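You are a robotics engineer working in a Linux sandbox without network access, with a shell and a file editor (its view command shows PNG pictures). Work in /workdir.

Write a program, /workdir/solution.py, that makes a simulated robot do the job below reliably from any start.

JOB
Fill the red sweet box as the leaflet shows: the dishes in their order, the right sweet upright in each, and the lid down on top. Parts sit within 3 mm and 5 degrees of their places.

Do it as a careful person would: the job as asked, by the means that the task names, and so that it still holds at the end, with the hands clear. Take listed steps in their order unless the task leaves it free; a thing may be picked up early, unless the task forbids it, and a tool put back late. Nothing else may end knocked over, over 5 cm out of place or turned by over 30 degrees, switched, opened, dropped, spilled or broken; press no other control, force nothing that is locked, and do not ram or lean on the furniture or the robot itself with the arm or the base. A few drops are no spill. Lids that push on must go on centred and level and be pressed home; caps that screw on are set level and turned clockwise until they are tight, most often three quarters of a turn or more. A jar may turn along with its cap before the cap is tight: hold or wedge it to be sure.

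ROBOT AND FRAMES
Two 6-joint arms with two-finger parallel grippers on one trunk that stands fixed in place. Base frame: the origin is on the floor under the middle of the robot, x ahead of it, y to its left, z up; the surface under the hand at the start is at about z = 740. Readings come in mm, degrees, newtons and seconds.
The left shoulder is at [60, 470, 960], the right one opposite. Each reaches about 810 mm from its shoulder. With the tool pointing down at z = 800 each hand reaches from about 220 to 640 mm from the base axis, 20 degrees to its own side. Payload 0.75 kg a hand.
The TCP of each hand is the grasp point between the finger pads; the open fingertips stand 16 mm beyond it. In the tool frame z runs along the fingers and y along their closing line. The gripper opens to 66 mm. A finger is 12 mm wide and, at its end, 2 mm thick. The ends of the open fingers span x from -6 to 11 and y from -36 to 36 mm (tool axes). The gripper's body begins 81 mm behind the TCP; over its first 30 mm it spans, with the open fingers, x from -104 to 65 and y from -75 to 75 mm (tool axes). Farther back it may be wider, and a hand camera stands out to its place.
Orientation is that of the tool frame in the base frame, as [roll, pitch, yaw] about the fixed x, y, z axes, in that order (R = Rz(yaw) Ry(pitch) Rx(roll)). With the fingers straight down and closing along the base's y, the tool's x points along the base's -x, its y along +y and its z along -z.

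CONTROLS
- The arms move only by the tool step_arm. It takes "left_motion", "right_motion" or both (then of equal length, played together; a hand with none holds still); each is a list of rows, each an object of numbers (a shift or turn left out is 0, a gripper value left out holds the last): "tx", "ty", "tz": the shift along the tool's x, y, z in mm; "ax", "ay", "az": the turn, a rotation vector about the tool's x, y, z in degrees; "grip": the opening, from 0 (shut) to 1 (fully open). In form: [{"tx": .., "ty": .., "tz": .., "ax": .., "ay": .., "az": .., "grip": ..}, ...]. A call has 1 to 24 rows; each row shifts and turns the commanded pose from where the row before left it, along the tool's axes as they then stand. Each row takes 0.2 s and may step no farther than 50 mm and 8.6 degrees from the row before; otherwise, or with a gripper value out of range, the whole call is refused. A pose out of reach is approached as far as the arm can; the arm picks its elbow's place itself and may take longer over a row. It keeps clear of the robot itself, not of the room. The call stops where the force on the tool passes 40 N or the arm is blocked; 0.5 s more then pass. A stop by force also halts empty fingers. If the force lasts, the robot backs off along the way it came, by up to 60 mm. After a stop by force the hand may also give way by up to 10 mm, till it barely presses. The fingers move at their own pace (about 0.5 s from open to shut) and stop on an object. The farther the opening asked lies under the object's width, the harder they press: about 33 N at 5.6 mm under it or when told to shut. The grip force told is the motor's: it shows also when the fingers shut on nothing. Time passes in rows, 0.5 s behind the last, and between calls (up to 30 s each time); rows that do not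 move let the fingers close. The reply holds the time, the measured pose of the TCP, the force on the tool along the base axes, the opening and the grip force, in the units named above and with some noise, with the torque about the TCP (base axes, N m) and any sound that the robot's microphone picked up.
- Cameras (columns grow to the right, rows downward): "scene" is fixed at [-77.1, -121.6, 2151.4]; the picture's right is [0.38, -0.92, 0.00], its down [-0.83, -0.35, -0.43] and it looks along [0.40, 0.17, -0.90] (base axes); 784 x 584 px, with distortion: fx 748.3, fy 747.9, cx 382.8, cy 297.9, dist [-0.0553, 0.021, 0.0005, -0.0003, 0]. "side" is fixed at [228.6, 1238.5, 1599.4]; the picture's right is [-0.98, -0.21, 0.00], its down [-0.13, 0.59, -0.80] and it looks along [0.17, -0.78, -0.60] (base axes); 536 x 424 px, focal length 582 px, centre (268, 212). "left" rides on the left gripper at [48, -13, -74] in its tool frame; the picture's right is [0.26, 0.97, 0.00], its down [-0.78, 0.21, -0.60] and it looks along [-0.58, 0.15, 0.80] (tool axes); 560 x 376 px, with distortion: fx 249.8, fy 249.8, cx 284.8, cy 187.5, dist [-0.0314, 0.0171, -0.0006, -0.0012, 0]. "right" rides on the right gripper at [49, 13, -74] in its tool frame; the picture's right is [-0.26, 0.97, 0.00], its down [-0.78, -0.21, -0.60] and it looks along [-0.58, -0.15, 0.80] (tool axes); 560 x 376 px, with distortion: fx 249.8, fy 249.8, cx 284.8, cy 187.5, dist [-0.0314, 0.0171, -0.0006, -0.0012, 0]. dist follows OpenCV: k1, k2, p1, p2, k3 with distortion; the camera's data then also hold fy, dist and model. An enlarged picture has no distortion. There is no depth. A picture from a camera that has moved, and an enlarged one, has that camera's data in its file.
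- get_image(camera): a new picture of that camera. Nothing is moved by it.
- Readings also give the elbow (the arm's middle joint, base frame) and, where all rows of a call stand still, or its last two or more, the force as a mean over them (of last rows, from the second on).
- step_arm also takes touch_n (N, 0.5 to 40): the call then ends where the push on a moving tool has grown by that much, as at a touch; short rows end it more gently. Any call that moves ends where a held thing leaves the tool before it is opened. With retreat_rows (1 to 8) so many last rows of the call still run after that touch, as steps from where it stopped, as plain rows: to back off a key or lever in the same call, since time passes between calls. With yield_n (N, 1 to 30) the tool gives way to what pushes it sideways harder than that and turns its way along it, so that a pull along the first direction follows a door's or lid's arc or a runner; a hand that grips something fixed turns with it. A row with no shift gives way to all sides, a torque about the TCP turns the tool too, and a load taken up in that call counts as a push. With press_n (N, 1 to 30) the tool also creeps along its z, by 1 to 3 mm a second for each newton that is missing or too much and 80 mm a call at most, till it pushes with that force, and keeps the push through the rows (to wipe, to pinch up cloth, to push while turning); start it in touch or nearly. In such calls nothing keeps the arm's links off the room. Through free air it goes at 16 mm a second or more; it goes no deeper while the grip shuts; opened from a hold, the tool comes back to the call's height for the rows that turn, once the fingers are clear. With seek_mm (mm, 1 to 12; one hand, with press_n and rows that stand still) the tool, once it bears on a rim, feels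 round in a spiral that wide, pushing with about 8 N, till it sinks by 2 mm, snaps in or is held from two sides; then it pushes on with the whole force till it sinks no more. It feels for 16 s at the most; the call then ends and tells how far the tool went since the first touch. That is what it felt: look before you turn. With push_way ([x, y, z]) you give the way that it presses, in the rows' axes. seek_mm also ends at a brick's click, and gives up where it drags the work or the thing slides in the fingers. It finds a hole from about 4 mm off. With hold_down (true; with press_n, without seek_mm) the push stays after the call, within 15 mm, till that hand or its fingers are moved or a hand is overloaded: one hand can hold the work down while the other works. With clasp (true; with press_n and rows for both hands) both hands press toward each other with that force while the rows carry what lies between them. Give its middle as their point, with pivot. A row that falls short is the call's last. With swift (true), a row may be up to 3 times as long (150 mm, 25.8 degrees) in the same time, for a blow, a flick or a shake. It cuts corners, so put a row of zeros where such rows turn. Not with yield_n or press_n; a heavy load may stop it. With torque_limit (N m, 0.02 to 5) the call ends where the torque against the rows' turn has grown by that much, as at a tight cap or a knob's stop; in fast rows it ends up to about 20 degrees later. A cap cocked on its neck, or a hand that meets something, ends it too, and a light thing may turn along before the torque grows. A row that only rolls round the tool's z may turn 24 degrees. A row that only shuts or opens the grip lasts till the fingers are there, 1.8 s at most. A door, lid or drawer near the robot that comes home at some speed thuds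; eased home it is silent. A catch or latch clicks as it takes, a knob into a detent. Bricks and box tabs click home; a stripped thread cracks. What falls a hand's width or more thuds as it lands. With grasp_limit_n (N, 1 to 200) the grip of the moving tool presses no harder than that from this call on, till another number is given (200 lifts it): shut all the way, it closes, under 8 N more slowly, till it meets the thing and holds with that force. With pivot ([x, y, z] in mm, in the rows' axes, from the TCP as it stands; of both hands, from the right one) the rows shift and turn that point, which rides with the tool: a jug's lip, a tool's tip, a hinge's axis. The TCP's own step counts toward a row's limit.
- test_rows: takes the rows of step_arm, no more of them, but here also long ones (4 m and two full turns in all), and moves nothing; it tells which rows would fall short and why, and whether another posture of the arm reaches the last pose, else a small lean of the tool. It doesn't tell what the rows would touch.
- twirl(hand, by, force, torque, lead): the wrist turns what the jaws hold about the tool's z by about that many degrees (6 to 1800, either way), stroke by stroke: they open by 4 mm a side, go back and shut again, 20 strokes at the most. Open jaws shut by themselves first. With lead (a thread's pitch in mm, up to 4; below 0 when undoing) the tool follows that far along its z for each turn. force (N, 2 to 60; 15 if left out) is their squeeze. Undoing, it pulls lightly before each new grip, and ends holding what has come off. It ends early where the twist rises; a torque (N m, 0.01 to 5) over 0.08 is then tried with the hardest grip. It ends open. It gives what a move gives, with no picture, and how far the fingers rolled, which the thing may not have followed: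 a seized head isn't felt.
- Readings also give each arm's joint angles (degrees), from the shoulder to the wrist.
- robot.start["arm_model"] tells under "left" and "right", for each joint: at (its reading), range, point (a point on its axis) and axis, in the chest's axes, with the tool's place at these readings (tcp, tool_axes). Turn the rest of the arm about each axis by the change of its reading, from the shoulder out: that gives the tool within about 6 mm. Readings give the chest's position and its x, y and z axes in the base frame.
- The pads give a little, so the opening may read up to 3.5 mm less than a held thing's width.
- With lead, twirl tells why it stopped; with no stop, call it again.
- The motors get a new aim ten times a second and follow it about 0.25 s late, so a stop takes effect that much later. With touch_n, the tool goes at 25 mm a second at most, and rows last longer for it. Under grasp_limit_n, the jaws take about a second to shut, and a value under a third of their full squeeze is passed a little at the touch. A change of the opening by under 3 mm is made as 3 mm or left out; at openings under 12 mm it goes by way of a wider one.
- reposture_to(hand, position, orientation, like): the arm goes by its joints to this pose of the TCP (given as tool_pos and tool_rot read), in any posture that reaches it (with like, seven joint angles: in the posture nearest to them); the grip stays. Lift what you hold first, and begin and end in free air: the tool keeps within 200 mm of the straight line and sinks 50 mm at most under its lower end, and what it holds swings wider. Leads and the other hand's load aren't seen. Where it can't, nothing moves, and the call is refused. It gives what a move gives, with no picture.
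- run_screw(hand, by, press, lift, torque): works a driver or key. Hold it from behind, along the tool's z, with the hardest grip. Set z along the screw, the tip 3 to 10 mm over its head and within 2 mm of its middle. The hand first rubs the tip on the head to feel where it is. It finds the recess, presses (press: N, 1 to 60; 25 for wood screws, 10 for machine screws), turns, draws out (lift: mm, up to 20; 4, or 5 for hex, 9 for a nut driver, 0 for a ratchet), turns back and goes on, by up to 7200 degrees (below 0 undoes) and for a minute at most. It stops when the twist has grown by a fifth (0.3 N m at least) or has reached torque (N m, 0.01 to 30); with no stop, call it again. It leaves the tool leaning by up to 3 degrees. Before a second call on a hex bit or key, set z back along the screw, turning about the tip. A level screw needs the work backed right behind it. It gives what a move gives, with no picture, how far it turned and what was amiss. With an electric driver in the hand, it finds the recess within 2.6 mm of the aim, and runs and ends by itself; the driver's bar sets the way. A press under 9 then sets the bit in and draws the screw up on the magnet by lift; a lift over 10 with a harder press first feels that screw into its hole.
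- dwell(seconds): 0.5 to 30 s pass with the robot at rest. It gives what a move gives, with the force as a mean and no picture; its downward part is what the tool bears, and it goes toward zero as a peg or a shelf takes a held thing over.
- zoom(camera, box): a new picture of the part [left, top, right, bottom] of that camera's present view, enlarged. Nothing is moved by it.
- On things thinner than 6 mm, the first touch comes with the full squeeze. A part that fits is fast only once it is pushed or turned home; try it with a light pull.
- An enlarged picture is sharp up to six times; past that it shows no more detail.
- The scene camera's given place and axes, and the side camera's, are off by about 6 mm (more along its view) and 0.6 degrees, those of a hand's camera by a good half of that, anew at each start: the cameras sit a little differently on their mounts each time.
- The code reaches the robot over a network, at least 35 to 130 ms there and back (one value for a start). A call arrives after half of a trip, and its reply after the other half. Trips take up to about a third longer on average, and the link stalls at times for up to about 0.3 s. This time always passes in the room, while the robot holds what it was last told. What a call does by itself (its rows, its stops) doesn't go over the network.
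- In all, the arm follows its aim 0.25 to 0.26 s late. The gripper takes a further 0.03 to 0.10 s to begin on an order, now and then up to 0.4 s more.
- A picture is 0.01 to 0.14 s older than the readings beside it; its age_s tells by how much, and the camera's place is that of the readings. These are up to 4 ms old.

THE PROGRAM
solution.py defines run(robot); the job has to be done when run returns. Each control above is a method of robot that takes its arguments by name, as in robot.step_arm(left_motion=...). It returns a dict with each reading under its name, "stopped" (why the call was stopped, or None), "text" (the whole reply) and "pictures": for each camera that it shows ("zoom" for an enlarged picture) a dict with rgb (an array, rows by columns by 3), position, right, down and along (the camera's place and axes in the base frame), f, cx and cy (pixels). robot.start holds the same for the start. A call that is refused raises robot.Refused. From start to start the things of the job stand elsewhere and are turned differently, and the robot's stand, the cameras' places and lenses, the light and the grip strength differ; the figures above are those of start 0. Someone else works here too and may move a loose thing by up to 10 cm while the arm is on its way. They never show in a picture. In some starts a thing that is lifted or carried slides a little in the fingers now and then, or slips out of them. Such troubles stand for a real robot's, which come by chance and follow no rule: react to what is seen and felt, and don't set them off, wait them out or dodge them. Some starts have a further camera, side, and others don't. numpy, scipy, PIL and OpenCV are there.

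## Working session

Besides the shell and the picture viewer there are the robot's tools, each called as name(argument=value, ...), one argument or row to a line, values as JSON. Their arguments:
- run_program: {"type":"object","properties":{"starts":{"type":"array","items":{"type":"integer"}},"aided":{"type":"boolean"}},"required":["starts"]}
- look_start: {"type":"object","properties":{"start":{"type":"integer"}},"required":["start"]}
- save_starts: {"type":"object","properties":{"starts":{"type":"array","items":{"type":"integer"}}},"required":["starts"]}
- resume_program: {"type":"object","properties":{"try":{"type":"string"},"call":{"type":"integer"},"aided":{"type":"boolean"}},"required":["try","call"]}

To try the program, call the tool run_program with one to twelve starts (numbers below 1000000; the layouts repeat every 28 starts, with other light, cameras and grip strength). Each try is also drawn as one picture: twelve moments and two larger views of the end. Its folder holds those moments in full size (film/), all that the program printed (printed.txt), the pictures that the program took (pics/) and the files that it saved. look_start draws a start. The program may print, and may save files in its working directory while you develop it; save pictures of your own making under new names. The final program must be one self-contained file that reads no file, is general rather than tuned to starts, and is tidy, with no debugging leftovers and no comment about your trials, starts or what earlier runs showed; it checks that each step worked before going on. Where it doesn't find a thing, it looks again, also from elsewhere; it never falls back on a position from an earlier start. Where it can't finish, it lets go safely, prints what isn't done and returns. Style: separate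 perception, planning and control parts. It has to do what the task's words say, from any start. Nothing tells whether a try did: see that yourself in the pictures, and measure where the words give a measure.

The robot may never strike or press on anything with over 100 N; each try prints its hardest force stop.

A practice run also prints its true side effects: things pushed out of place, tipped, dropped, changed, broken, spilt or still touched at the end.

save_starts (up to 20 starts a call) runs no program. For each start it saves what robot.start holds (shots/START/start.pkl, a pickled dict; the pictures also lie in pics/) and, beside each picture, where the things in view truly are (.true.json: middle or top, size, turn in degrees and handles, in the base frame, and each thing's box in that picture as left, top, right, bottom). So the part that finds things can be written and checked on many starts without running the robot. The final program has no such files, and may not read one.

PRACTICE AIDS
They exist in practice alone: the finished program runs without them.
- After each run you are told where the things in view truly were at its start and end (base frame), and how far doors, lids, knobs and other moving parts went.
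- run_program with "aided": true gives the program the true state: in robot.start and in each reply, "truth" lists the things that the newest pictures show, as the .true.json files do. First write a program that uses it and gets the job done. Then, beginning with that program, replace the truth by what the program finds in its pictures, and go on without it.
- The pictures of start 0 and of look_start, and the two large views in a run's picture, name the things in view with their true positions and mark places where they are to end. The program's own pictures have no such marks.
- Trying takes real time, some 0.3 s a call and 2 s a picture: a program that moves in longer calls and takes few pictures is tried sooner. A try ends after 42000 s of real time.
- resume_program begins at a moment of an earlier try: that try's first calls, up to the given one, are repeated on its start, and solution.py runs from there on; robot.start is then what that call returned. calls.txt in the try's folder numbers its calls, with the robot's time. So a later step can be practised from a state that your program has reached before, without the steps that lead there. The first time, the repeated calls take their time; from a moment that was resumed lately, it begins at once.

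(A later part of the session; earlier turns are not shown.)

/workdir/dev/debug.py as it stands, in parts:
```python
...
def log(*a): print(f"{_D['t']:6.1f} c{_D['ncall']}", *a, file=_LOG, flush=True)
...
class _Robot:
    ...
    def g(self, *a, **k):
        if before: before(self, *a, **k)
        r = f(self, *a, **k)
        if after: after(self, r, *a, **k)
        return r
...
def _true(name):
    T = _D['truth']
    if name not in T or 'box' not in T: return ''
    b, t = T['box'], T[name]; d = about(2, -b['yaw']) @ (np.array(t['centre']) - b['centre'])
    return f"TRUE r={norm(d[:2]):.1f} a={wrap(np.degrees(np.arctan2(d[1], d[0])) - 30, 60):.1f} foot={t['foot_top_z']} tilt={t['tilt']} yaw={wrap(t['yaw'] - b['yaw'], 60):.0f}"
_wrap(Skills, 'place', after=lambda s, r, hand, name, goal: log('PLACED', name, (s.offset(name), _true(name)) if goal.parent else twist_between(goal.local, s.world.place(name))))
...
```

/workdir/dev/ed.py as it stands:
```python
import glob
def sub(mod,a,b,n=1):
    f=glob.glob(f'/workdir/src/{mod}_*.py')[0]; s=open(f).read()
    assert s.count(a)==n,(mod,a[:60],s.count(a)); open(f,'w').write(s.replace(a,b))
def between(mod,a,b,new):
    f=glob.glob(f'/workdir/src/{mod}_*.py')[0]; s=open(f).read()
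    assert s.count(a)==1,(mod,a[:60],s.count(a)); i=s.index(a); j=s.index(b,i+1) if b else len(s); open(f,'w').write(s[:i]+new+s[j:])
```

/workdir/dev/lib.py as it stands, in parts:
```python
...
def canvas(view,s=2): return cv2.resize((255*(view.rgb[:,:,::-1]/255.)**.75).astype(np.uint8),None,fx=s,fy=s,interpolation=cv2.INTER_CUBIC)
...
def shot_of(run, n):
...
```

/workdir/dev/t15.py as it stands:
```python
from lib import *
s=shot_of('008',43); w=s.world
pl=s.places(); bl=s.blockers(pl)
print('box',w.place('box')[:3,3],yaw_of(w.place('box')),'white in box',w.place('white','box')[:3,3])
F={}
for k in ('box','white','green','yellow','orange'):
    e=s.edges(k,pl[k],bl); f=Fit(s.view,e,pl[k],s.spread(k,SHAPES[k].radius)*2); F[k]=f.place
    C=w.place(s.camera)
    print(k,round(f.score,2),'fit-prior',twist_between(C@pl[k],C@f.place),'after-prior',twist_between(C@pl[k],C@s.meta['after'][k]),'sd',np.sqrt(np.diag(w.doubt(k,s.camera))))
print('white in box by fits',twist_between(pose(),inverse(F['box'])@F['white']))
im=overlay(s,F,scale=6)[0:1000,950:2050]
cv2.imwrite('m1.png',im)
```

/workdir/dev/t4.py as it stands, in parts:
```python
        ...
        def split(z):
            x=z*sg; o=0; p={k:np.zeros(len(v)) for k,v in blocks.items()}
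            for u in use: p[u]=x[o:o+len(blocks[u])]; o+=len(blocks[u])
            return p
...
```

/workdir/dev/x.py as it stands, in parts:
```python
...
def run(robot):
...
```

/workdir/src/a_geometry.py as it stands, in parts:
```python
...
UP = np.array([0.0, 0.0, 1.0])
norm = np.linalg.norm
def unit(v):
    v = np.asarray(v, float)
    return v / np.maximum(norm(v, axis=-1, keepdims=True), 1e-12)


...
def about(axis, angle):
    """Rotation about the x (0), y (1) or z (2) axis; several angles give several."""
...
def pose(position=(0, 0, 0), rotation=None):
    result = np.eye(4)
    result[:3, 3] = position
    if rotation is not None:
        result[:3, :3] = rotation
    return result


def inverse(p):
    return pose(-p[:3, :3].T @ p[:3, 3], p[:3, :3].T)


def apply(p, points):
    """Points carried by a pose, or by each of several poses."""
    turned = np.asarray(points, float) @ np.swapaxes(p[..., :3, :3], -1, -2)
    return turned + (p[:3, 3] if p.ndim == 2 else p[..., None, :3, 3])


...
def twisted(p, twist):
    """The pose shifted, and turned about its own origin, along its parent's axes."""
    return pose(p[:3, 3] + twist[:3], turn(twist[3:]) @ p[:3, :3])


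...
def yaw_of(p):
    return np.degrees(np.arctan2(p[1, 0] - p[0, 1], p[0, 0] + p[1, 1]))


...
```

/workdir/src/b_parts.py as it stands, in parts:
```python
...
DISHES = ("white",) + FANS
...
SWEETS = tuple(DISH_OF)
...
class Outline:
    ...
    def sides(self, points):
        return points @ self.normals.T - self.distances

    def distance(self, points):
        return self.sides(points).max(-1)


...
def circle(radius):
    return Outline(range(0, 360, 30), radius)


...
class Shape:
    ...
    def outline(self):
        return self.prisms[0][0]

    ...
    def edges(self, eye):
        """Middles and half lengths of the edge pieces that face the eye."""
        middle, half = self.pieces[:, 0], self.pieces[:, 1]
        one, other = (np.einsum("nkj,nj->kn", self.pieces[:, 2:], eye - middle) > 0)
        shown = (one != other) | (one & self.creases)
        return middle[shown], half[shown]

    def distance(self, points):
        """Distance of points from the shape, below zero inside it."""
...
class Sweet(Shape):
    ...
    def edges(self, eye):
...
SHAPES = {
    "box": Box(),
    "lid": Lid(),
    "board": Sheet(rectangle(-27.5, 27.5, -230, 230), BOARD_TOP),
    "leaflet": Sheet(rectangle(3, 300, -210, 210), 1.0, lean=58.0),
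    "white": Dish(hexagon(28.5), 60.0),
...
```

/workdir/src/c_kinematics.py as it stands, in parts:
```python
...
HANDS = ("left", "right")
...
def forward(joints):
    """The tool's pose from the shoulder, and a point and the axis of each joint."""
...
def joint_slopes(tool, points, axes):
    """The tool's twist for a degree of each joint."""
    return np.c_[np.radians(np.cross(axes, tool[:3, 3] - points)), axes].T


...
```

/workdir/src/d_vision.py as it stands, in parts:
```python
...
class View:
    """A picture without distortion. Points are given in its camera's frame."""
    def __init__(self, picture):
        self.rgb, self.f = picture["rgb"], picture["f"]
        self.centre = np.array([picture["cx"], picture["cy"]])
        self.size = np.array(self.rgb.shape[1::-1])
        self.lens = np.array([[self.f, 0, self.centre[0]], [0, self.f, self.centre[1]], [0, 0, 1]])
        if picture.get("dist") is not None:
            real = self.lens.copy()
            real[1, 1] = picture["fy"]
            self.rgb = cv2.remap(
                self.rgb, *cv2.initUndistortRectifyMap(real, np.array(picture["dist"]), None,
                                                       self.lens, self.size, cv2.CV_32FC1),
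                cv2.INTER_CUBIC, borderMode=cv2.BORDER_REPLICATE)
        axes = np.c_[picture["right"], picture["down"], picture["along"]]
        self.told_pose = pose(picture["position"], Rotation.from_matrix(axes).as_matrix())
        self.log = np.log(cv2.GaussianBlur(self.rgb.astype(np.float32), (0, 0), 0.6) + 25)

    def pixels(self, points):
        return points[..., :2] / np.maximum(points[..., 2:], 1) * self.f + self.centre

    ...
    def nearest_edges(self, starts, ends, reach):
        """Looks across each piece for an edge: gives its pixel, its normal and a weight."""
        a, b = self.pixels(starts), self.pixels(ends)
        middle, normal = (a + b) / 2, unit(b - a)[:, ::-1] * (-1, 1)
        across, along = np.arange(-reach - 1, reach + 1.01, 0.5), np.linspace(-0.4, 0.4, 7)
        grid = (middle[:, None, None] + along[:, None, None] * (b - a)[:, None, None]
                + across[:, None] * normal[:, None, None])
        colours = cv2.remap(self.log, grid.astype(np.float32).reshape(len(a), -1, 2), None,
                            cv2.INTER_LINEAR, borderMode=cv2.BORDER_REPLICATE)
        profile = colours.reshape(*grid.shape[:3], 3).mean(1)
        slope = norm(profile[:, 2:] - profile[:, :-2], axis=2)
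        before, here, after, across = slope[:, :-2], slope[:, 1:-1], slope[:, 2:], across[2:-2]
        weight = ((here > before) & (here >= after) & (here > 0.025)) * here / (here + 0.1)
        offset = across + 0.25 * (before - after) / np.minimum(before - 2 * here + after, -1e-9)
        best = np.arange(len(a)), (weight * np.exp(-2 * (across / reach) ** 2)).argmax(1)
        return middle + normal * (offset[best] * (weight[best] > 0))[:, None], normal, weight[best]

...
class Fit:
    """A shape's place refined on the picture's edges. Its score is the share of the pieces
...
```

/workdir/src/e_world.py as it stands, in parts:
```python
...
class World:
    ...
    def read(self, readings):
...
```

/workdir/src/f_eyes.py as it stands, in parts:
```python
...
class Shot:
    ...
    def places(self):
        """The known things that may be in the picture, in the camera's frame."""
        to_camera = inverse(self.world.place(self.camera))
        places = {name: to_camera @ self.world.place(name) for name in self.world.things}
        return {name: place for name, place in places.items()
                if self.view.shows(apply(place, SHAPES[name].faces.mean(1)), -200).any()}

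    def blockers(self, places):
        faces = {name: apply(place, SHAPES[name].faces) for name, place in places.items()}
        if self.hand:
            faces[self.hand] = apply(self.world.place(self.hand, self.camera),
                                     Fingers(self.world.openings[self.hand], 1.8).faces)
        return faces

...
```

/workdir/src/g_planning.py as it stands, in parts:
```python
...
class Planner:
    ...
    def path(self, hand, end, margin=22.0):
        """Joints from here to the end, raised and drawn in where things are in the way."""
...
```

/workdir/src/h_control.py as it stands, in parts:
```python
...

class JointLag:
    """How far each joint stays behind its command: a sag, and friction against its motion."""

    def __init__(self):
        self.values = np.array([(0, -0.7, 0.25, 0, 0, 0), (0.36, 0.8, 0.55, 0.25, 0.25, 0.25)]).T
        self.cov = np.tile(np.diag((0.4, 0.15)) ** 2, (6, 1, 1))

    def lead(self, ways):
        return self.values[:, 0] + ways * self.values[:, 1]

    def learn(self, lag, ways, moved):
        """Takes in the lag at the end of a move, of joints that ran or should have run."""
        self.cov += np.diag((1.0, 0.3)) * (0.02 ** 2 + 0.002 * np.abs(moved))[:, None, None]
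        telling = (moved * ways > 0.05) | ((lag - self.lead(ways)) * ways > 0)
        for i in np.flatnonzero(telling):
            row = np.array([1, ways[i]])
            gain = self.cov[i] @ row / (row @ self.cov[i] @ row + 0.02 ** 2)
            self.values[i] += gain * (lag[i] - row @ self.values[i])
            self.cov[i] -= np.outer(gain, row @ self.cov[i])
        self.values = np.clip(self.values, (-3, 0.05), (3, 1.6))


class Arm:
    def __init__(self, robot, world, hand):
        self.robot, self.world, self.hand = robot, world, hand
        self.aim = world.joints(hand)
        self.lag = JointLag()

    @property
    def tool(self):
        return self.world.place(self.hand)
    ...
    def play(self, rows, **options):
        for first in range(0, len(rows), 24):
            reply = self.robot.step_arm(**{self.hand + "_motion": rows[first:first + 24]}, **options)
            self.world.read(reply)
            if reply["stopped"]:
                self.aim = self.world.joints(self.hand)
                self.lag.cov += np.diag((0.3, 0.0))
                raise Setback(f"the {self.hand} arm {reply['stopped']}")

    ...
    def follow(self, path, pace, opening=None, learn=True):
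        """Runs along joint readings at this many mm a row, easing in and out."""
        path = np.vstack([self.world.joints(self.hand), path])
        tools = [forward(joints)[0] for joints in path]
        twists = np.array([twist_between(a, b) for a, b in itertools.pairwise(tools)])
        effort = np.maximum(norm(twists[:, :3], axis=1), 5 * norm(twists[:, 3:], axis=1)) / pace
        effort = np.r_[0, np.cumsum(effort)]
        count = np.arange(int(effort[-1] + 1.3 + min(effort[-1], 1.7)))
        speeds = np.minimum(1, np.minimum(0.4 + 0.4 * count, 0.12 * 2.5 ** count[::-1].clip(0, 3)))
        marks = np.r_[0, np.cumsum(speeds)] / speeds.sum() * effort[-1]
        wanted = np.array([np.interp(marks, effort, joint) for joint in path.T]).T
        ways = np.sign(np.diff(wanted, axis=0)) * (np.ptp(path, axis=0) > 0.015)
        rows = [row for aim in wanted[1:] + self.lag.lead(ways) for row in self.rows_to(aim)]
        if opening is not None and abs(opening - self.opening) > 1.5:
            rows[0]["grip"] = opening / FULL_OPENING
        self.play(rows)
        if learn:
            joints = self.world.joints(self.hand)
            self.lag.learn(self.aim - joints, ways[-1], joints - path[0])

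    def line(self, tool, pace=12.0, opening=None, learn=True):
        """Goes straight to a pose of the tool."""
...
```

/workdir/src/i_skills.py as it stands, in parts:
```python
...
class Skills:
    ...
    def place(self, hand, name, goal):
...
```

```bash
cd /workdir/dev && cat > e.py <<'EOF'
from ed import *
between('h','class JointLag:','class Arm:','''class JointLag:
    """How far each joint stays behind its command: a sag, and friction against its motion."""

    FRICTION = np.array([0.35, 0.7, 0.4, 0.1, 0.1, 0.1])
    SCATTER = np.array([0.6, 0.6, 0.6, 0.13, 0.13, 0.13])  # of the tool, from move to move

    def __init__(self):
        self.values = np.r_[0, -0.6, 0.25, 0, 0, 0, self.FRICTION]
        self.cov = np.diag(np.r_[[0.4] * 6, 0.25 * self.FRICTION]) ** 2

    def scatter(self, joints):
        root = np.linalg.solve(joint_slopes(*forward(joints)), np.diag(self.SCATTER))
        return root @ root.T + np.eye(6) * 0.05 ** 2

    def lead(self, ways):
        return self.values[:6] + ways * self.values[6:]

    def learn(self, lag, ways, moved, scatter):
        """Takes in the lag at the end of a move, of joints that ran or should have run."""
        self.cov += np.diag(np.r_[[1.0] * 6, self.FRICTION ** 2 / 3]) * 0.0003 * (1 + norm(moved))
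        ran = moved * np.sign(ways) > 0.06
        telling = ran | ((np.abs(ways) == 1) & ((lag - self.lead(ways)) * ways > 0))
        rows = np.c_[np.eye(6), np.diag(np.sign(ways))][telling]
        gain = np.linalg.solve(rows @ self.cov @ rows.T + scatter[telling][:, telling], rows @ self.cov).T
        self.values += gain @ np.clip(lag[telling] - rows @ self.values, -1.5, 1.5)
        self.cov -= gain @ rows @ self.cov
        self.values[6:] = np.clip(self.values[6:], 0.4 * self.FRICTION, 2 * self.FRICTION)


''')
sub('h',"self.lag.cov += np.diag((0.3, 0.0))","self.lag = JointLag()")
sub('h',"""        ways = np.sign(np.diff(wanted, axis=0)) * (np.ptp(path, axis=0) > 0.015)
""","""        scatter = self.lag.scatter(path[-1])
        firmness = np.minimum(1, np.ptp(path, axis=0) / np.sqrt(0.4 * np.diag(scatter)))
        ways = np.sign(np.diff(wanted, axis=0)) * firmness
""")
sub('h',"self.lag.learn(self.aim - joints, ways[-1], joints - path[0])","self.lag.learn(self.aim - joints, ways[-1], joints - path[0], scatter)")
between('d',"        colours = cv2.remap(self.log, grid","        best = np.arange(len(a))",'''        colours = cv2.remap(self.smooth, grid.astype(np.float32).reshape(len(a), -1, 2), None,
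                            cv2.INTER_LINEAR, borderMode=cv2.BORDER_REPLICATE)
        profile = colours.reshape(*grid.shape[:3], 3).mean(1)
        steps = profile[:, 2:] - profile[:, :-2]
        slope, contrast = norm(steps, axis=2), norm(steps / profile[:, 1:-1], axis=2)[:, 1:-1]
        before, here, after, across = slope[:, :-2], slope[:, 1:-1], slope[:, 2:], across[2:-2]
        weight = ((here > before) & (here >= after) & (contrast > 0.025)) * contrast / (contrast + 0.1)
        offset = across + 0.25 * (before - after) / np.minimum(before - 2 * here + after, -1e-9)
''')
sub('d',"""        self.log = np.log(cv2.GaussianBlur(self.rgb.astype(np.float32), (0, 0), 0.6) + 25)
""","""        self.smooth = cv2.GaussianBlur(self.rgb.astype(np.float32), (0, 0), 0.6) + 25
        self.log = np.log(self.smooth)
""")
EOF
python e.py && python t15.py
```

```text
box [463.96 133.81 739.85] 52.04801308763347 white in box [-0.15 -4.8   5.15]
box 0.84 fit-prior [ 0.35 -0.64  0.55 -0.32 -0.18  0.  ] after-prior [ 0.28 -0.64  0.43 -0.24 -0.04 -0.02] sd [0.64 0.61 0.62 0.27 0.26 0.25]
white 0.91 fit-prior [-3.81  1.42  4.15 -1.94  1.25 -0.08] after-prior [-3.54  1.67  4.29 -1.1   0.57 -0.02] sd [2.58 2.41 2.28 2.02 2.02 2.02]
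green 0.81 fit-prior [ 2.59  1.44 -1.95 -0.72 -0.45  0.6 ] after-prior [ 0.41 -0.5  -0.14 -0.26 -0.02  0.03] sd [1.02 1.02 0.8  0.29 0.3  0.31]
yellow 0.95 fit-prior [-1.3   0.74 -2.1  -2.01  0.86  0.53] after-prior [ 0.3  -0.37 -0.23 -0.25 -0.02  0.1 ] sd [0.78 1.06 1.   0.28 0.3  0.31]
orange 0.96 fit-prior [ 0.91  4.55 -3.83  1.37 -0.22  0.41] after-prior [ 0.27 -0.45 -0.27 -0.22 -0.02 -0.01] sd [0.9  0.92 0.73 0.28 0.3  0.3 ]
white in box by fits [-1.11 -0.3   8.75  0.16  2.19 -0.35]
```

View /workdir/dev/m1.png

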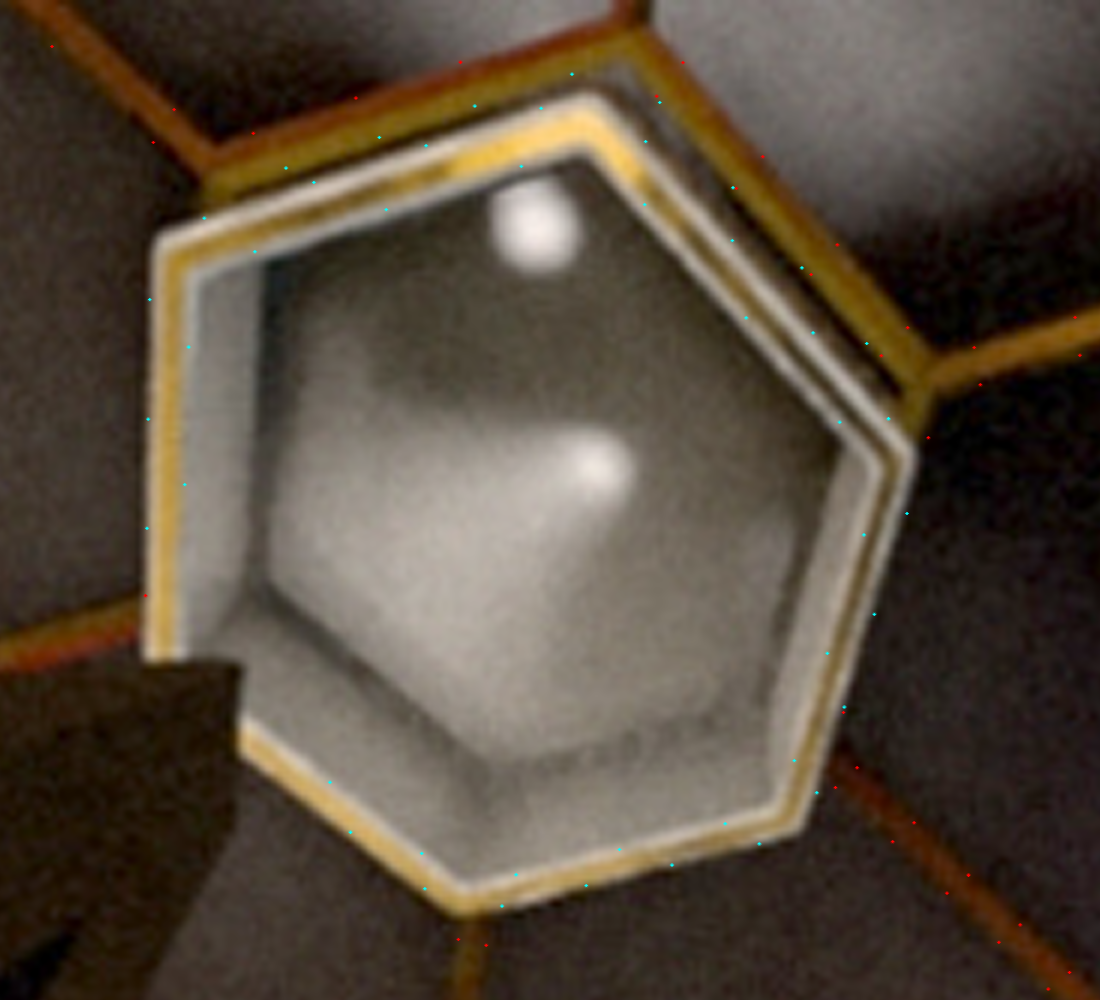

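```bash
cd /workdir/dev && cat > ba.py <<'EOF'
# joint fit of cameras, lens, object places and ring geometry:  ba.py run [lens] [geom]
from lib import *
RUN=sys.argv[1]; LENS='lens' in sys.argv; GEOM='geom' in sys.argv
def labels(name,mid,half):
    sh=SHAPES[name]; L=[];D=[]
    for m,h in zip(mid,half):
        n=unit(np.cross(h,UP)); d=m@n
        if d<0: n,d=-n,-d
        if name in DISHES: lab=('white' if name=='white' else 'fan%d'%(sh.outline.sides(m).argmax()%2 or sh.outline.sides(m).argmax()),round(-sh.outline.distance(m),1)+0.,round(m[2],1))
        else: lab=(name,round(d,1),round(m[2],1))
        L.append(lab); D.append(n)
    return L,np.array(D)
P={};S={}
def par(k,n,s):
    if k not in P: P[k]=np.zeros(n); S[k]=np.zeros(n)+s
    return k
shots=[];base={}
for f in sorted(glob.glob(f'/workdir/runs/{RUN}*/p???.pkl'))[::int(sys.argv[2]) if sys.argv[2].isdigit() else 1]:
    s=shot_of(RUN,f[-7:-4])
    if not s.hand or 'after' not in s.meta or s.view.f>300: continue
    A={k:p for k,p in s.meta['after'].items() if k in SHAPES}; bl=s.blockers(A); obs=[]; s.cam=None
    for k in ('box','lid')+DISHES:
        if s.meta['scores'].get(k,0)<.6 or s.world.parents[k] in HANDS or k not in s.meta['truth']: continue
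        t=s.meta['truth'][k]
        if t['tilt']>0: continue
        W=s.world.place(s.camera)@A[k]
        ok=par(('o',k,*t['centre'],t['yaw']),3,(1,1,.7))
        if ok not in base: base[ok]=pose((*W[:2,3],t['foot_top_z'][0]),about(2,yaw_of(W))); S[ok]*=3
        e=s.edges(k,A[k],bl); L,D=labels(k,*e)
        for l in L: par(l,2,.7 if GEOM else 1e-4)
        obs.append((ok,e,L,D))
        if s.cam is None: s.cam=base[ok]@inverse(A[k])
    if len(obs)>1: s.obs=obs; s.k=par(('c',f),6,9); par(('lens',s.hand),5,(5,5,5,3,5) if LENS else 1e-4); del s.view.log; s.world=None; shots.append(s)
idx={};n=0
for k in P: idx[k]=np.arange(n,n+len(P[k])); n+=len(P[k])
def proj(s,ob,sign=0,dr=0,dz=0):
    ok,(mid,half),L,D=ob; G=np.array([P[l] for l in L])+(dr,dz); x,y,a=P[ok]
    C=apply(inverse(twisted(s.cam,P[s.k]))@twisted(base[ok],np.array([x,y,0,0,0,a])),mid+sign*half+D*G[:,:1]+UP*G[:,1:])
    u=C[:,:2]/C[:,2:]; df,cx,cy,asp,k1=P['lens',s.hand]
    return u*(s.view.f+df+k1*(u**2).sum(1)[:,None]+np.array([0,asp]))+s.view.centre+(cx,cy)
for it,reach in enumerate((6,4,3,2.5,2.5,2,2)):
    H=np.diag(1/np.concatenate(list(S.values()))**2); g=-H@np.concatenate(list(P.values())); res=[]; cnt=collections.defaultdict(list)
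    for s in shots:
        for ob in s.obs:
            found,nrm,w=View.nearest_edges(type('V',(),dict(smooth=s.view.smooth,pixels=staticmethod(lambda p:p))),proj(s,ob,-1),proj(s,ob,1),reach)
            p=proj(s,ob); r=((found-p)*nrm).sum(1); w=4*w/(1+(r/(.3*reach))**2); res+=list(np.where(w>0,abs(r),3)); J=np.zeros((len(r),n))
            for k in (ob[0],s.k,('lens',s.hand)):
                for i in range(len(P[k])):
                    P[k][i]+=.01; J[:,idx[k][i]]=((proj(s,ob)-p)*nrm).sum(1)/.01; P[k][i]-=.01
            for i,d in enumerate(((.01,0),(0,.01))): J[np.arange(len(r)),[idx[l][i] for l in ob[2]]]=((proj(s,ob,0,*d)-p)*nrm).sum(1)/.01
            for l,a,b in zip(ob[2],r,w): cnt[l].append(abs(a)<.6 and b>0)
            u=np.flatnonzero(np.abs(J).sum(0)); J=J[:,u]; H[np.ix_(u,u)]+=J.T@(J*w[:,None]); g[u]+=J.T@(r*w)
    d=np.linalg.solve(H,g)
    for k in P: P[k]+=d[idx[k]]
print(len(shots),'median',np.median(res).round(3),'within .5',np.mean(np.array(res)<.5).round(3))
for k in sorted(P,key=str):
    if k[0]=='lens' and LENS: print(k,P[k])
    if k in cnt and GEOM: print(k[0],float(k[1]),float(k[2]),P[k],len(cnt[k]),np.mean(cnt[k]).round(2))
EOF
(python ba.py 008 1 & python ba.py 008 1 lens; wait; python ba.py 008 1 lens geom)
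```

```text
53 median 0.444 within .5 0.546
53 median 0.436 within .5 0.547
('lens', 'left') [ 0.72 -0.26 -1.74  0.63  0.6 ]
('lens', 'right') [ 1.52 -0.61  0.56 -0.06  0.14]
53 median 0.356 within .5 0.609
box 0.0 11.6 [ 0.05 -0.38] 143 0.98
box 1.5 9.1 [-0.02 -0.56] 593 0.84
box 1.6 9.1 [-0.07 -0.7 ] 512 0.73
box 101.0 0.0 [-0.2   0.21] 198 0.88
box 101.0 8.7 [0.04 0.26] 826 0.95
box 29.4 9.1 [-0.15 -0.31] 227 0.71
box 31.0 11.6 [ 0.12 -0.41] 49 0.94
box 32.6 9.1 [-0.07 -0.7 ] 308 0.68
box 92.3 14.8 [0.56 1.36] 154 0.97
box 92.3 5.0 [ 0.08 -0.7 ] 843 0.72
box 93.1 16.0 [-0.28  0.08] 1053 0.84
box 95.0 16.0 [-1.07 -0.45] 187 0.97
box 96.5 14.7 [-0.4   0.27] 962 0.75
fan0 0.0 0.0 [ 0.09 -1.21] 252 0.46
fan0 0.0 24.4 [-0.28 -0.04] 850 0.48
fan0 2.8 24.4 [0.23 0.77] 778 0.51
fan1 0.0 0.0 [0.57 1.57] 468 0.58
fan1 0.0 24.4 [-0.14  0.26] 995 0.47
fan1 2.7 24.4 [0.61 0.16] 139 0.57
fan1 2.8 24.4 [0.53 0.22] 878 0.42
fan2 0.0 0.0 [0.12 1.12] 164 0.3
fan2 0.0 24.4 [-0.79  0.74] 287 0.4
fan2 2.7 24.4 [0.1  0.71] 147 0.36
fan2 2.8 24.4 [0.03 0.96] 73 0.45
('lens', 'left') [-0.34 -0.39  0.73 -0.43  0.04]
('lens', 'right') [ 1.84 -0.61  1.99 -0.1  -0.46]
lid 1.8 35.9 [-0.03 -0.61] 58 0.97
lid 1.8 37.4 [ 0.17 -0.04] 80 0.96
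lid 1.9 35.9 [ 0.13 -0.27] 64 0.95
lid 1.9 37.4 [ 0.16 -0.06] 39 1.0
lid 101.0 0.0 [ 0.26 -0.39] 116 0.69
lid 101.0 35.6 [ 0.39 -0.11] 73 1.0
lid 78.0 37.9 [ 0.03 -0.63] 154 0.68
lid 81.3 37.9 [0.   0.12] 152 0.91
lid 99.0 37.9 [ 0.33 -0.06] 38 1.0
white 0.0 0.0 [ 0.7  -0.68] 90 0.54
white 0.0 24.4 [0.21 0.34] 474 0.57
white 2.7 24.4 [ 0.62 -0.71] 62 0.61
white 2.8 24.4 [ 0.63 -0.14] 302 0.54
```

```bash
cd /workdir/dev && cat > crop.py <<'EOF'
# crop.py run cols size n:name ... [raw] [fit]
from lib import *
a=sys.argv[1:]; raw='raw' in a; fit='fit' in a; a=[x for x in a if x not in('raw','fit')]; W=int(a[2]); ims=[]
for x in a[3:]:
    n,k=x.split(':'); s=shot_of(a[0],n); A={n:p for n,p in s.meta['after'].items() if n in SHAPES} if 'after' in s.meta else s.places(); sh=SHAPES[k]
    if k not in A: A[k]=s.world.place(k,s.camera)
    e=s.edges(k,A[k],s.blockers(A)); sc=s.meta.get('scores',{}).get(k,0)
    if fit: f=Fit(s.view,e,A[k],np.eye(6)*2); A[k]=f.place; sc=f.score
    uv=np.clip(s.view.pixels(apply(A[k],sh.faces.reshape(-1,3))),0,s.view.size); c=(uv.min(0)+uv.max(0))/2; z=W/(np.ptp(uv,axis=0).max()*(1.5 if k in SWEETS else 1.12))
    M=np.array([[z,0,W/2-z*c[0]],[0,z,W/2-z*c[1]]]); im=cv2.warpAffine(canvas(s.view,1),M,(W,W),flags=cv2.INTER_CUBIC)
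    if not raw and len(e[0]):
        for u,v in s.view.pixels(apply(A[k],e[0]))*z+M[:,2]: cv2.circle(im,(int(u*8),int(v*8)),12,(255,0,0) if k in('yellow','orange','white','almond','box','lid') else (0,255,255),-1,cv2.LINE_AA,3)
    cv2.putText(im,f'{x} {sc:.2f}',(4,14),0,.5,(0,255,0),1); ims.append(im)
c=int(a[1]); M=np.zeros((W*-(-len(ims)//c),W*c,3),np.uint8)
for i,im in enumerate(ims): M[i//c*W:i//c*W+W,i%c*W:i%c*W+W]=im
cv2.imwrite('/workdir/dev/m1.png',M)
EOF
python crop.py 008 3 500 57:green 62:orange 63:yellow 38:white 43:green 60:green fit
```

```text
(no output)
```

View /workdir/dev/m1.png

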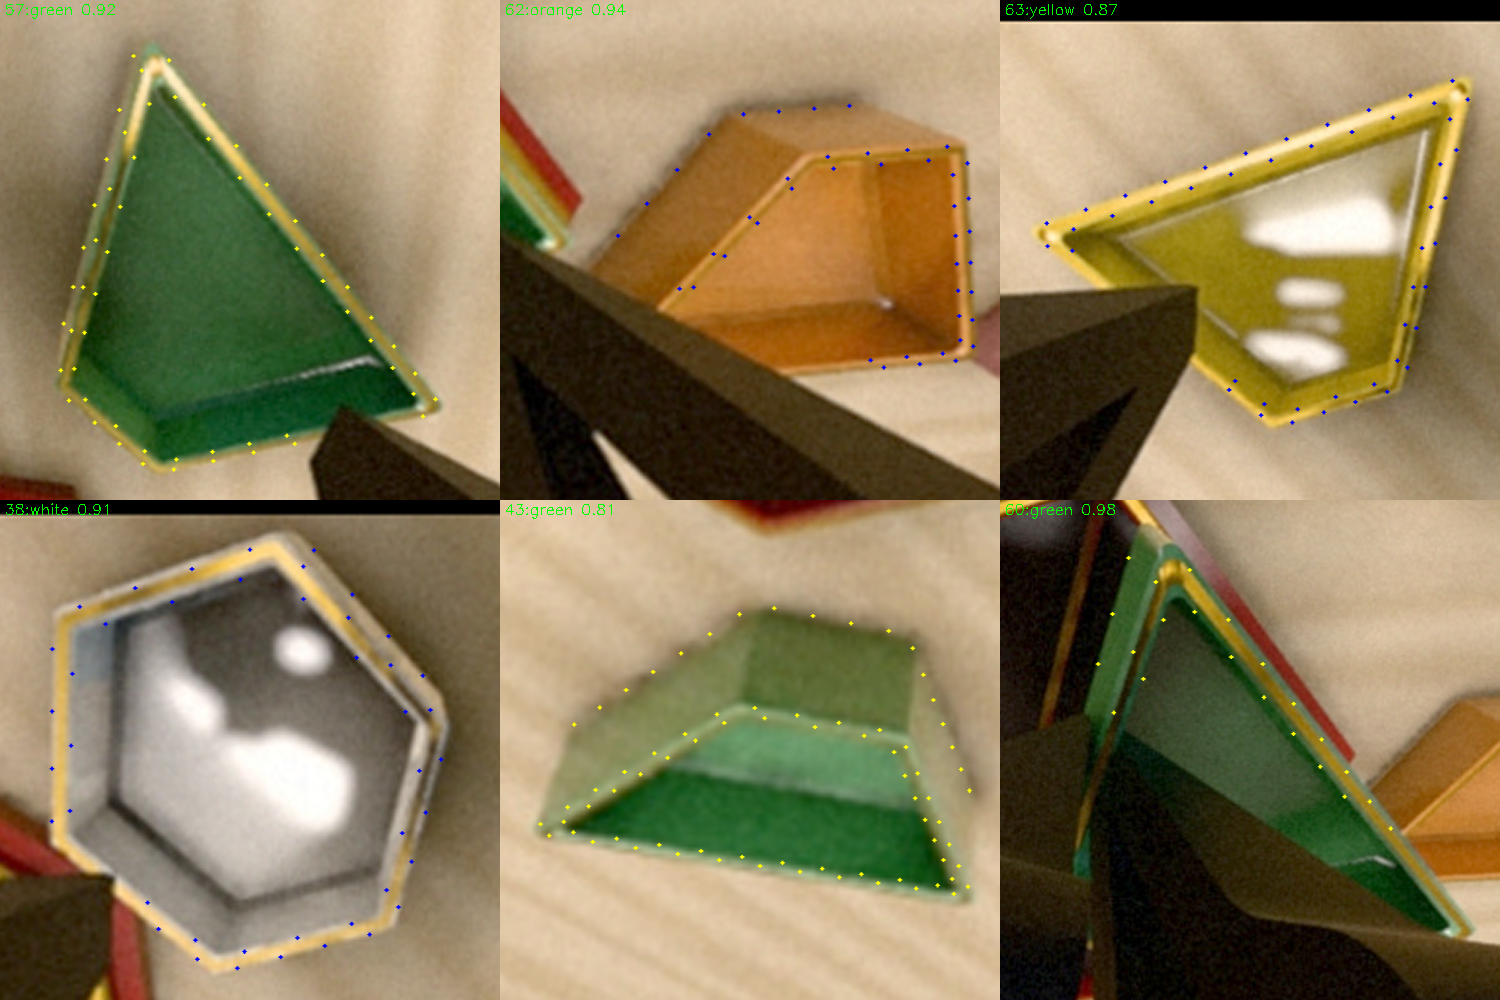

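```bash
cd /workdir/dev && cat > t20.py <<'EOF'
import sys; sys.argv=['x','008','1','geom']
exec(open('ba.py').read().split("print(len(shots)")[0])
ims=[]
for inset,z in ((1.2,24.6),(0,0),(2.3,4)):
    Hh=np.zeros((81,29)); Nn=np.zeros(29)+1e-9
    for s in shots:
        for ok,(mid,half),L,D in s.obs:
            if ok[1] not in DISHES: continue
            x,y,a=P[ok]; T=inverse(twisted(s.cam,P[s.k]))@twisted(base[ok],np.array([x,y,0,0,0,a])); eye=inverse(T)[:3,3]
            for m,h,l,nn in zip(mid,half,L,D):
                if l[1:]!=((0,24.4) if z else (0,0)): continue
                c=m-nn*inset; c[2]=z; r=eye-c
                if norm(r)>190: continue
                phi=np.arctan2(r@nn,r[2]); perp=nn*np.cos(phi)-UP*np.sin(phi)
                pts=c+np.linspace(-4.1,4.1,83)[:,None,None]*perp+np.linspace(-.8,.8,7)[:,None]*h
                uv=s.view.pixels(pts@T[:3,:3].T+T[:3,3]).astype(np.float32)
                pr=cv2.remap(s.view.smooth,uv,None,cv2.INTER_CUBIC).mean(1); pr=cv2.GaussianBlur(pr,(1,7),0); g=norm(pr[2:]-pr[:-2],axis=1); ct=norm((pr[2:]-pr[:-2])/pr[1:-1],axis=1)*2.2
                pk=np.r_[0,(g[1:-1]>g[2:])&(g[1:-1]>g[:-2]),0]*(ct>.025)*ct/(ct+.1)
                b=int(round(np.degrees(phi)/5))+14
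                if 0<=b<29: Hh[:,b]+=pk; Nn[b]+=1
    im=cv2.resize(np.clip(cv2.GaussianBlur(Hh/Nn,(1,3),0)*1600,0,255).astype(np.uint8),(29*14,81*6),interpolation=cv2.INTER_NEAREST); im=cv2.cvtColor(im,cv2.COLOR_GRAY2BGR)
    for k in range(-4,5): cv2.line(im,(0,243+60*k),(406,243+60*k),(0,90,0),1); cv2.putText(im,str(k),(0,243+60*k),0,.45,(0,255,0))
    im[:,203]=(0,120,0); im[:,-2:]=(255,0,0); ims.append(im)
cv2.imwrite('m1.png',np.hstack(ims))
EOF
python t20.py 2>&1 | tail -3
```

```text
  pk=np.r_[0,(g[1:-1]>g[2:])&(g[1:-1]>g[:-2]),0]*(ct>.025)*ct/(ct+.1)
/workdir/dev/t20.py:21: RuntimeWarning: invalid value encountered in cast
  im=cv2.resize(np.clip(cv2.GaussianBlur(Hh/Nn,(1,3),0)*1600,0,255).astype(np.uint8),(29*14,81*6),interpolation=cv2.INTER_NEAREST); im=cv2.cvtColor(im,cv2.COLOR_GRAY2BGR)
```

View /workdir/dev/m1.png

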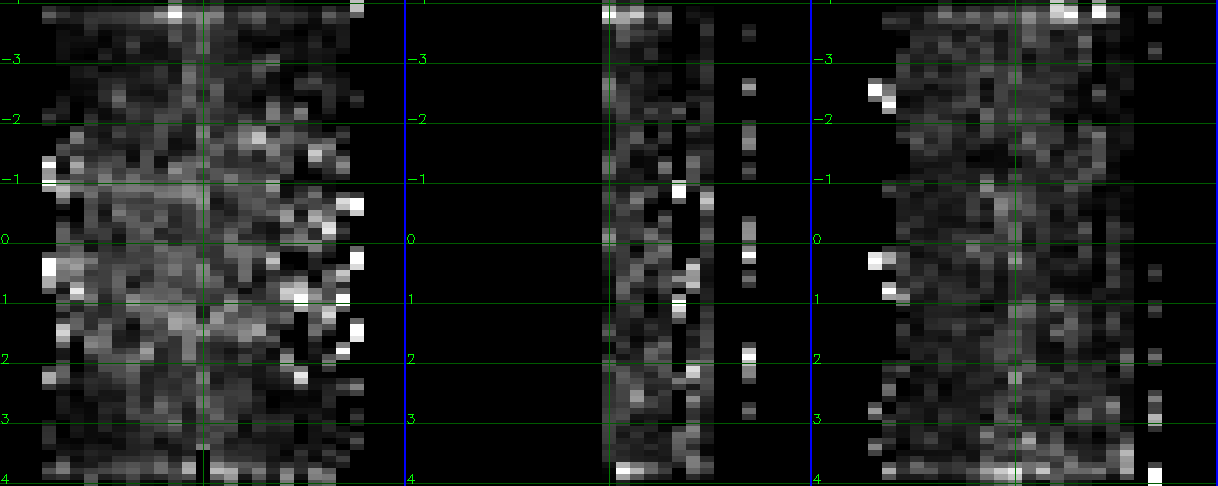

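```bash
cd /workdir/dev && cat > t21.py <<'EOF'
import sys; sys.argv=['x','008','1','geom']
exec(open('ba.py').read().split("print(len(shots)")[0])
ims=[]
for s in shots:
    o=[]; im=canvas(s.view,2.5)
    for ob in s.obs:
        found,nrm,w=View.nearest_edges(type('V',(),dict(smooth=s.view.smooth,pixels=staticmethod(lambda p:p))),proj(s,ob,-1),proj(s,ob,1),4)
        p=proj(s,ob); r=((found-p)*nrm).sum(1); o.append(f'{ob[0][1][:3]}{np.median(abs(r)):.1f}')
        for a,b in zip(p,found): cv2.circle(im,tuple((((a+.5)*2.5-.5)*8).astype(int)),9,(255,255,0),-1,cv2.LINE_AA,3)
    print(s.k[1][-7:-4],*o,end=' | ')
    if s.k[1][-7:-4] in ('043',): ims.append(im)
cv2.imwrite('m1.png',np.vstack(ims))
print(); print([k[1:] for k in base if k[1] in('box','green','orange')])
EOF
python t21.py 2>&1 | tail -3
```

```text
019 box0.1 lid0.1 | 020 box0.2 lid0.1 | 024 box0.2 whi0.3 gre0.8 | 025 box0.2 lid0.1 | 028 box0.2 gre0.8 pur0.6 | 029 gre0.4 pin0.5 pur0.4 | 030 box0.2 lid0.2 | 033 gre0.2 pin0.7 pur0.7 ora0.5 blu1.8 | 034 yel0.3 pin0.5 pur0.1 ora0.5 blu1.0 | 035 box0.3 whi0.6 gre0.7 pin1.1 pur1.3 ora0.8 | 036 box0.2 gre0.9 | 037 box0.2 gre0.3 yel0.5 pin0.6 pur0.7 ora0.7 | 038 box0.3 whi0.6 gre0.4 yel0.4 pin0.5 pur0.8 ora0.4 blu0.6 | 039 box0.2 whi0.4 ora0.4 | 041 box0.3 yel0.4 | 043 box0.3 whi0.6 gre0.5 yel0.3 pin0.4 pur0.9 ora0.4 | 044 box0.3 whi1.0 gre0.5 yel0.4 pin0.4 pur0.9 ora0.4 | 045 box0.4 whi0.7 | 046 box0.2 yel0.4 | 047 box0.2 yel0.3 | 049 box0.2 whi0.5 gre0.5 yel0.5 pin0.2 ora0.4 | 050 box0.3 whi0.5 gre0.5 yel0.3 pin0.4 pur0.8 ora0.5 | 051 box0.3 whi0.4 | 052 box0.2 yel0.8 | 053 box0.3 yel0.6 | 056 box0.3 whi0.7 gre0.8 yel1.2 pin0.3 pur1.0 ora0.9 | 057 box0.3 whi0.5 gre1.0 ora0.2 | 058 box0.1 gre0.7 | 060 box0.1 ora0.6 | 062 box0.2 whi0.5 gre0.9 ora0.6 | 063 box0.2 yel0.3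 pin0.9 blu0.6 | 066 box0.1 ora0.3 | 067 box0.2 ora0.2 | 068 box0.2 ora0.3 | 069 box0.3 whi0.4 gre1.3 yel0.3 ora0.3 | 074 box0.1 lid0.1 | 075 box0.2 whi0.6 gre0.8 | 078 box0.3 whi0.7 gre0.8 yel0.8 ora0.8 | 079 box0.4 whi0.4 gre0.9 yel0.8 ora0.8 | 080 box0.5 whi1.2 gre0.8 yel0.5 ora0.6 | 081 box0.2 whi0.6 gre0.9 yel0.6 ora0.9 | 082 box0.2 whi0.3 gre1.0 | 083 box0.2 whi0.3 gre0.6 yel0.4 | 084 box0.3 gre1.1 yel0.5 ora0.5 | 085 box0.2 whi0.3 gre0.9 yel1.2 | 086 box0.2 whi1.1 gre1.2 yel0.5 ora0.8 | 087 box0.3 lid0.8 whi0.6 gre1.3 yel0.8 | 088 box0.3 whi0.6 gre1.1 yel0.7 | 089 box0.3 lid1.0 whi0.6 gre0.2 yel0.7 | 090 box0.2 gre0.7 yel0.9 ora0.8 | 091 box0.2 gre0.4 yel0.3 | 092 box0.4 gre0.4 yel0.6 ora1.1 | 093 box0.3 whi0.5 gre0.4 yel0.7 ora0.6 | 
[('box', 506.0, 48.0, 748.0, -68.0), ('green', 563.0, 276.0, 753.0, -44.0), ('orange', 427.0, 291.0, 753.0, -80.0), ('box', 465.0, 130.0, 748.0, -69.0), ('box', 463.0, 132.0, 748.0, -68.0), ('box', 463.0, 132.0, 748.0, -69.0), ('green', 413.0, 170.0, 758.0, 52.0), ('green', 414.0, 169.0, 758.0, 52.0), ('box', 463.0, 130.0, 748.0, -68.0), ('green', 415.0, 167.0, 758.0, 52.0)]
```

View /workdir/dev/m1.png

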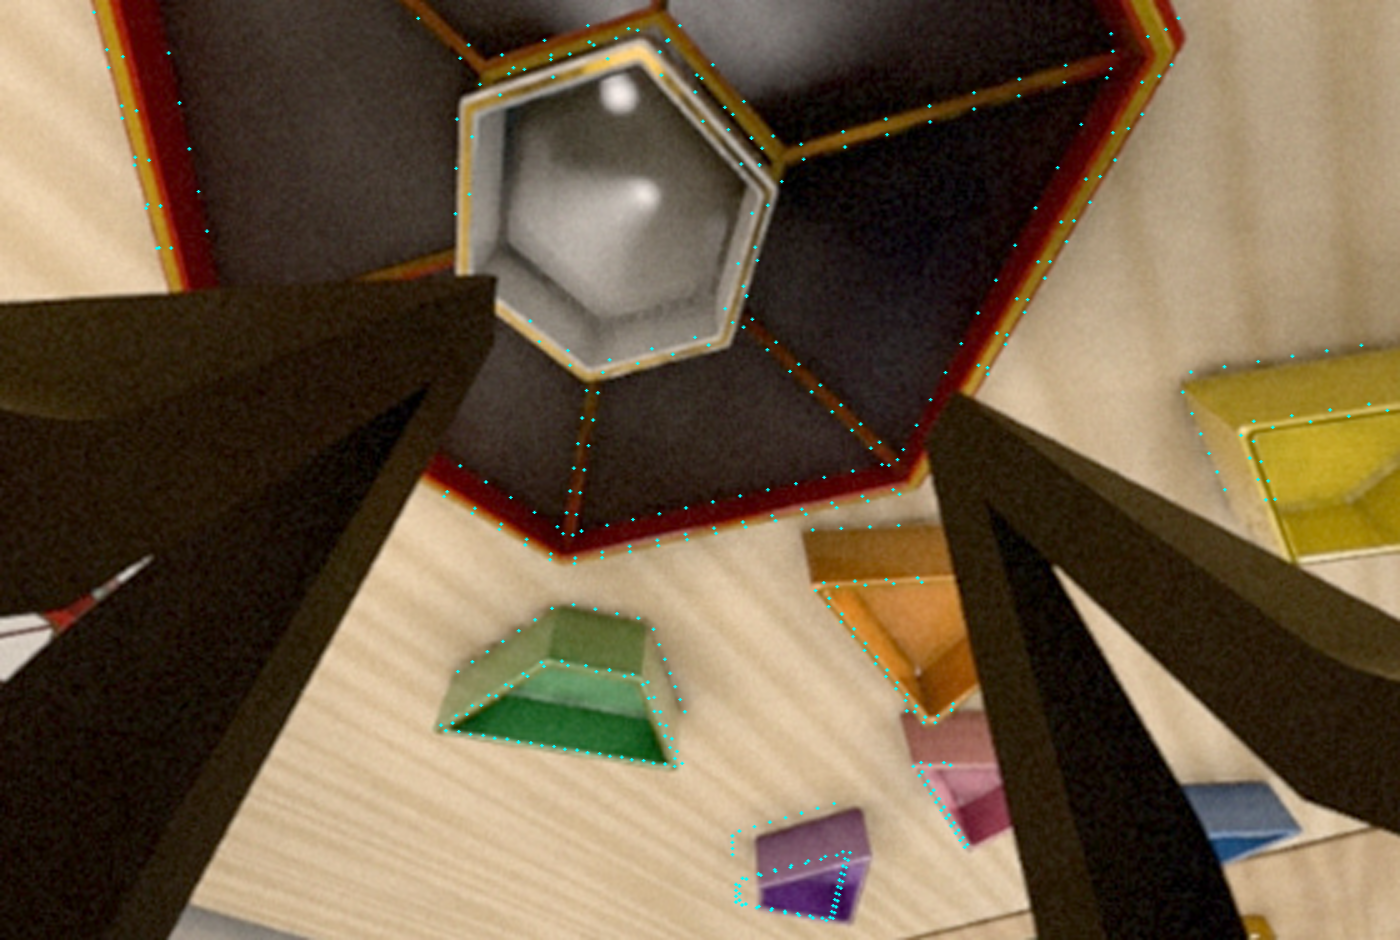

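```bash
cd /workdir/dev && python - <<'EOF'
s=open('ba.py').read()
s=s.replace("obs.append((ok,e,L,D))","obs.append((ok,e,L,D)); first[id(e)]=s.view.pixels(apply(Fit(s.view,e,A[k],np.eye(6)*1.5).place,e[0]))").replace("shots=[];base={}","shots=[];base={};first={}")
s=s.replace("(6,4,3,2.5,2.5,2,2)","(30,10,3,2.5,2.5,2,2,2)").replace("            p=proj(s,ob); r=","            if it<2: found=first[id(ob[1])]; w=w*0+.5\n            p=proj(s,ob); r=")
s=s.replace("e=s.edges(k,A[k],bl); L,D","e=s.edges(k,A[k],bl)\n        if len(e[0])<10: continue\n        L,D")
open('ba.py','w').write(s)
EOF
(python t20.py 2>/dev/null & python ba.py 008 1 geom | grep -v ^lid; wait)
```

```text
53 median 0.266 within .5 0.717
box 0.0 11.6 [ 0.05 -0.69] 143 0.98
box 1.5 9.1 [ 0.01 -0.83] 593 0.86
box 1.6 9.1 [-0.03 -0.91] 512 0.79
box 101.0 0.0 [-0.07 -0.1 ] 198 0.83
box 101.0 8.7 [ 0.17 -0.12] 826 0.97
box 29.4 9.1 [-0.06 -0.76] 227 0.74
box 31.0 11.6 [ 0.06 -0.78] 49 1.0
box 32.6 9.1 [ 0.04 -0.92] 308 0.71
box 92.3 14.8 [0.69 1.1 ] 154 0.98
box 92.3 5.0 [ 0.14 -0.95] 843 0.73
box 93.1 16.0 [-0.16 -0.25] 1053 0.85
box 95.0 16.0 [-0.97 -0.71] 187 0.95
box 96.5 14.7 [-0.28 -0.06] 962 0.74
fan0 0.0 0.0 [-0.17  1.33] 252 0.77
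fan0 0.0 24.4 [0.03 0.51] 850 0.72
fan0 2.8 24.4 [-0.19  0.3 ] 778 0.67
fan1 0.0 0.0 [0.05 1.23] 468 0.71
fan1 0.0 24.4 [0.15 0.42] 995 0.76
fan1 2.7 24.4 [0.18 0.39] 139 0.5
fan1 2.8 24.4 [-0.01  0.44] 878 0.61
fan2 0.0 0.0 [-0.58  0.23] 164 0.76
fan2 0.0 24.4 [0.08 0.42] 287 0.72
fan2 2.7 24.4 [-0.23  0.73] 147 0.67
fan2 2.8 24.4 [-0.27  0.85] 73 0.68
white 0.0 0.0 [1.33 2.41] 90 0.48
white 0.0 24.4 [0.46 0.37] 474 0.89
white 2.7 24.4 [ 0.57 -0.71] 62 0.52
white 2.8 24.4 [ 0.18 -0.19] 302 0.6
```

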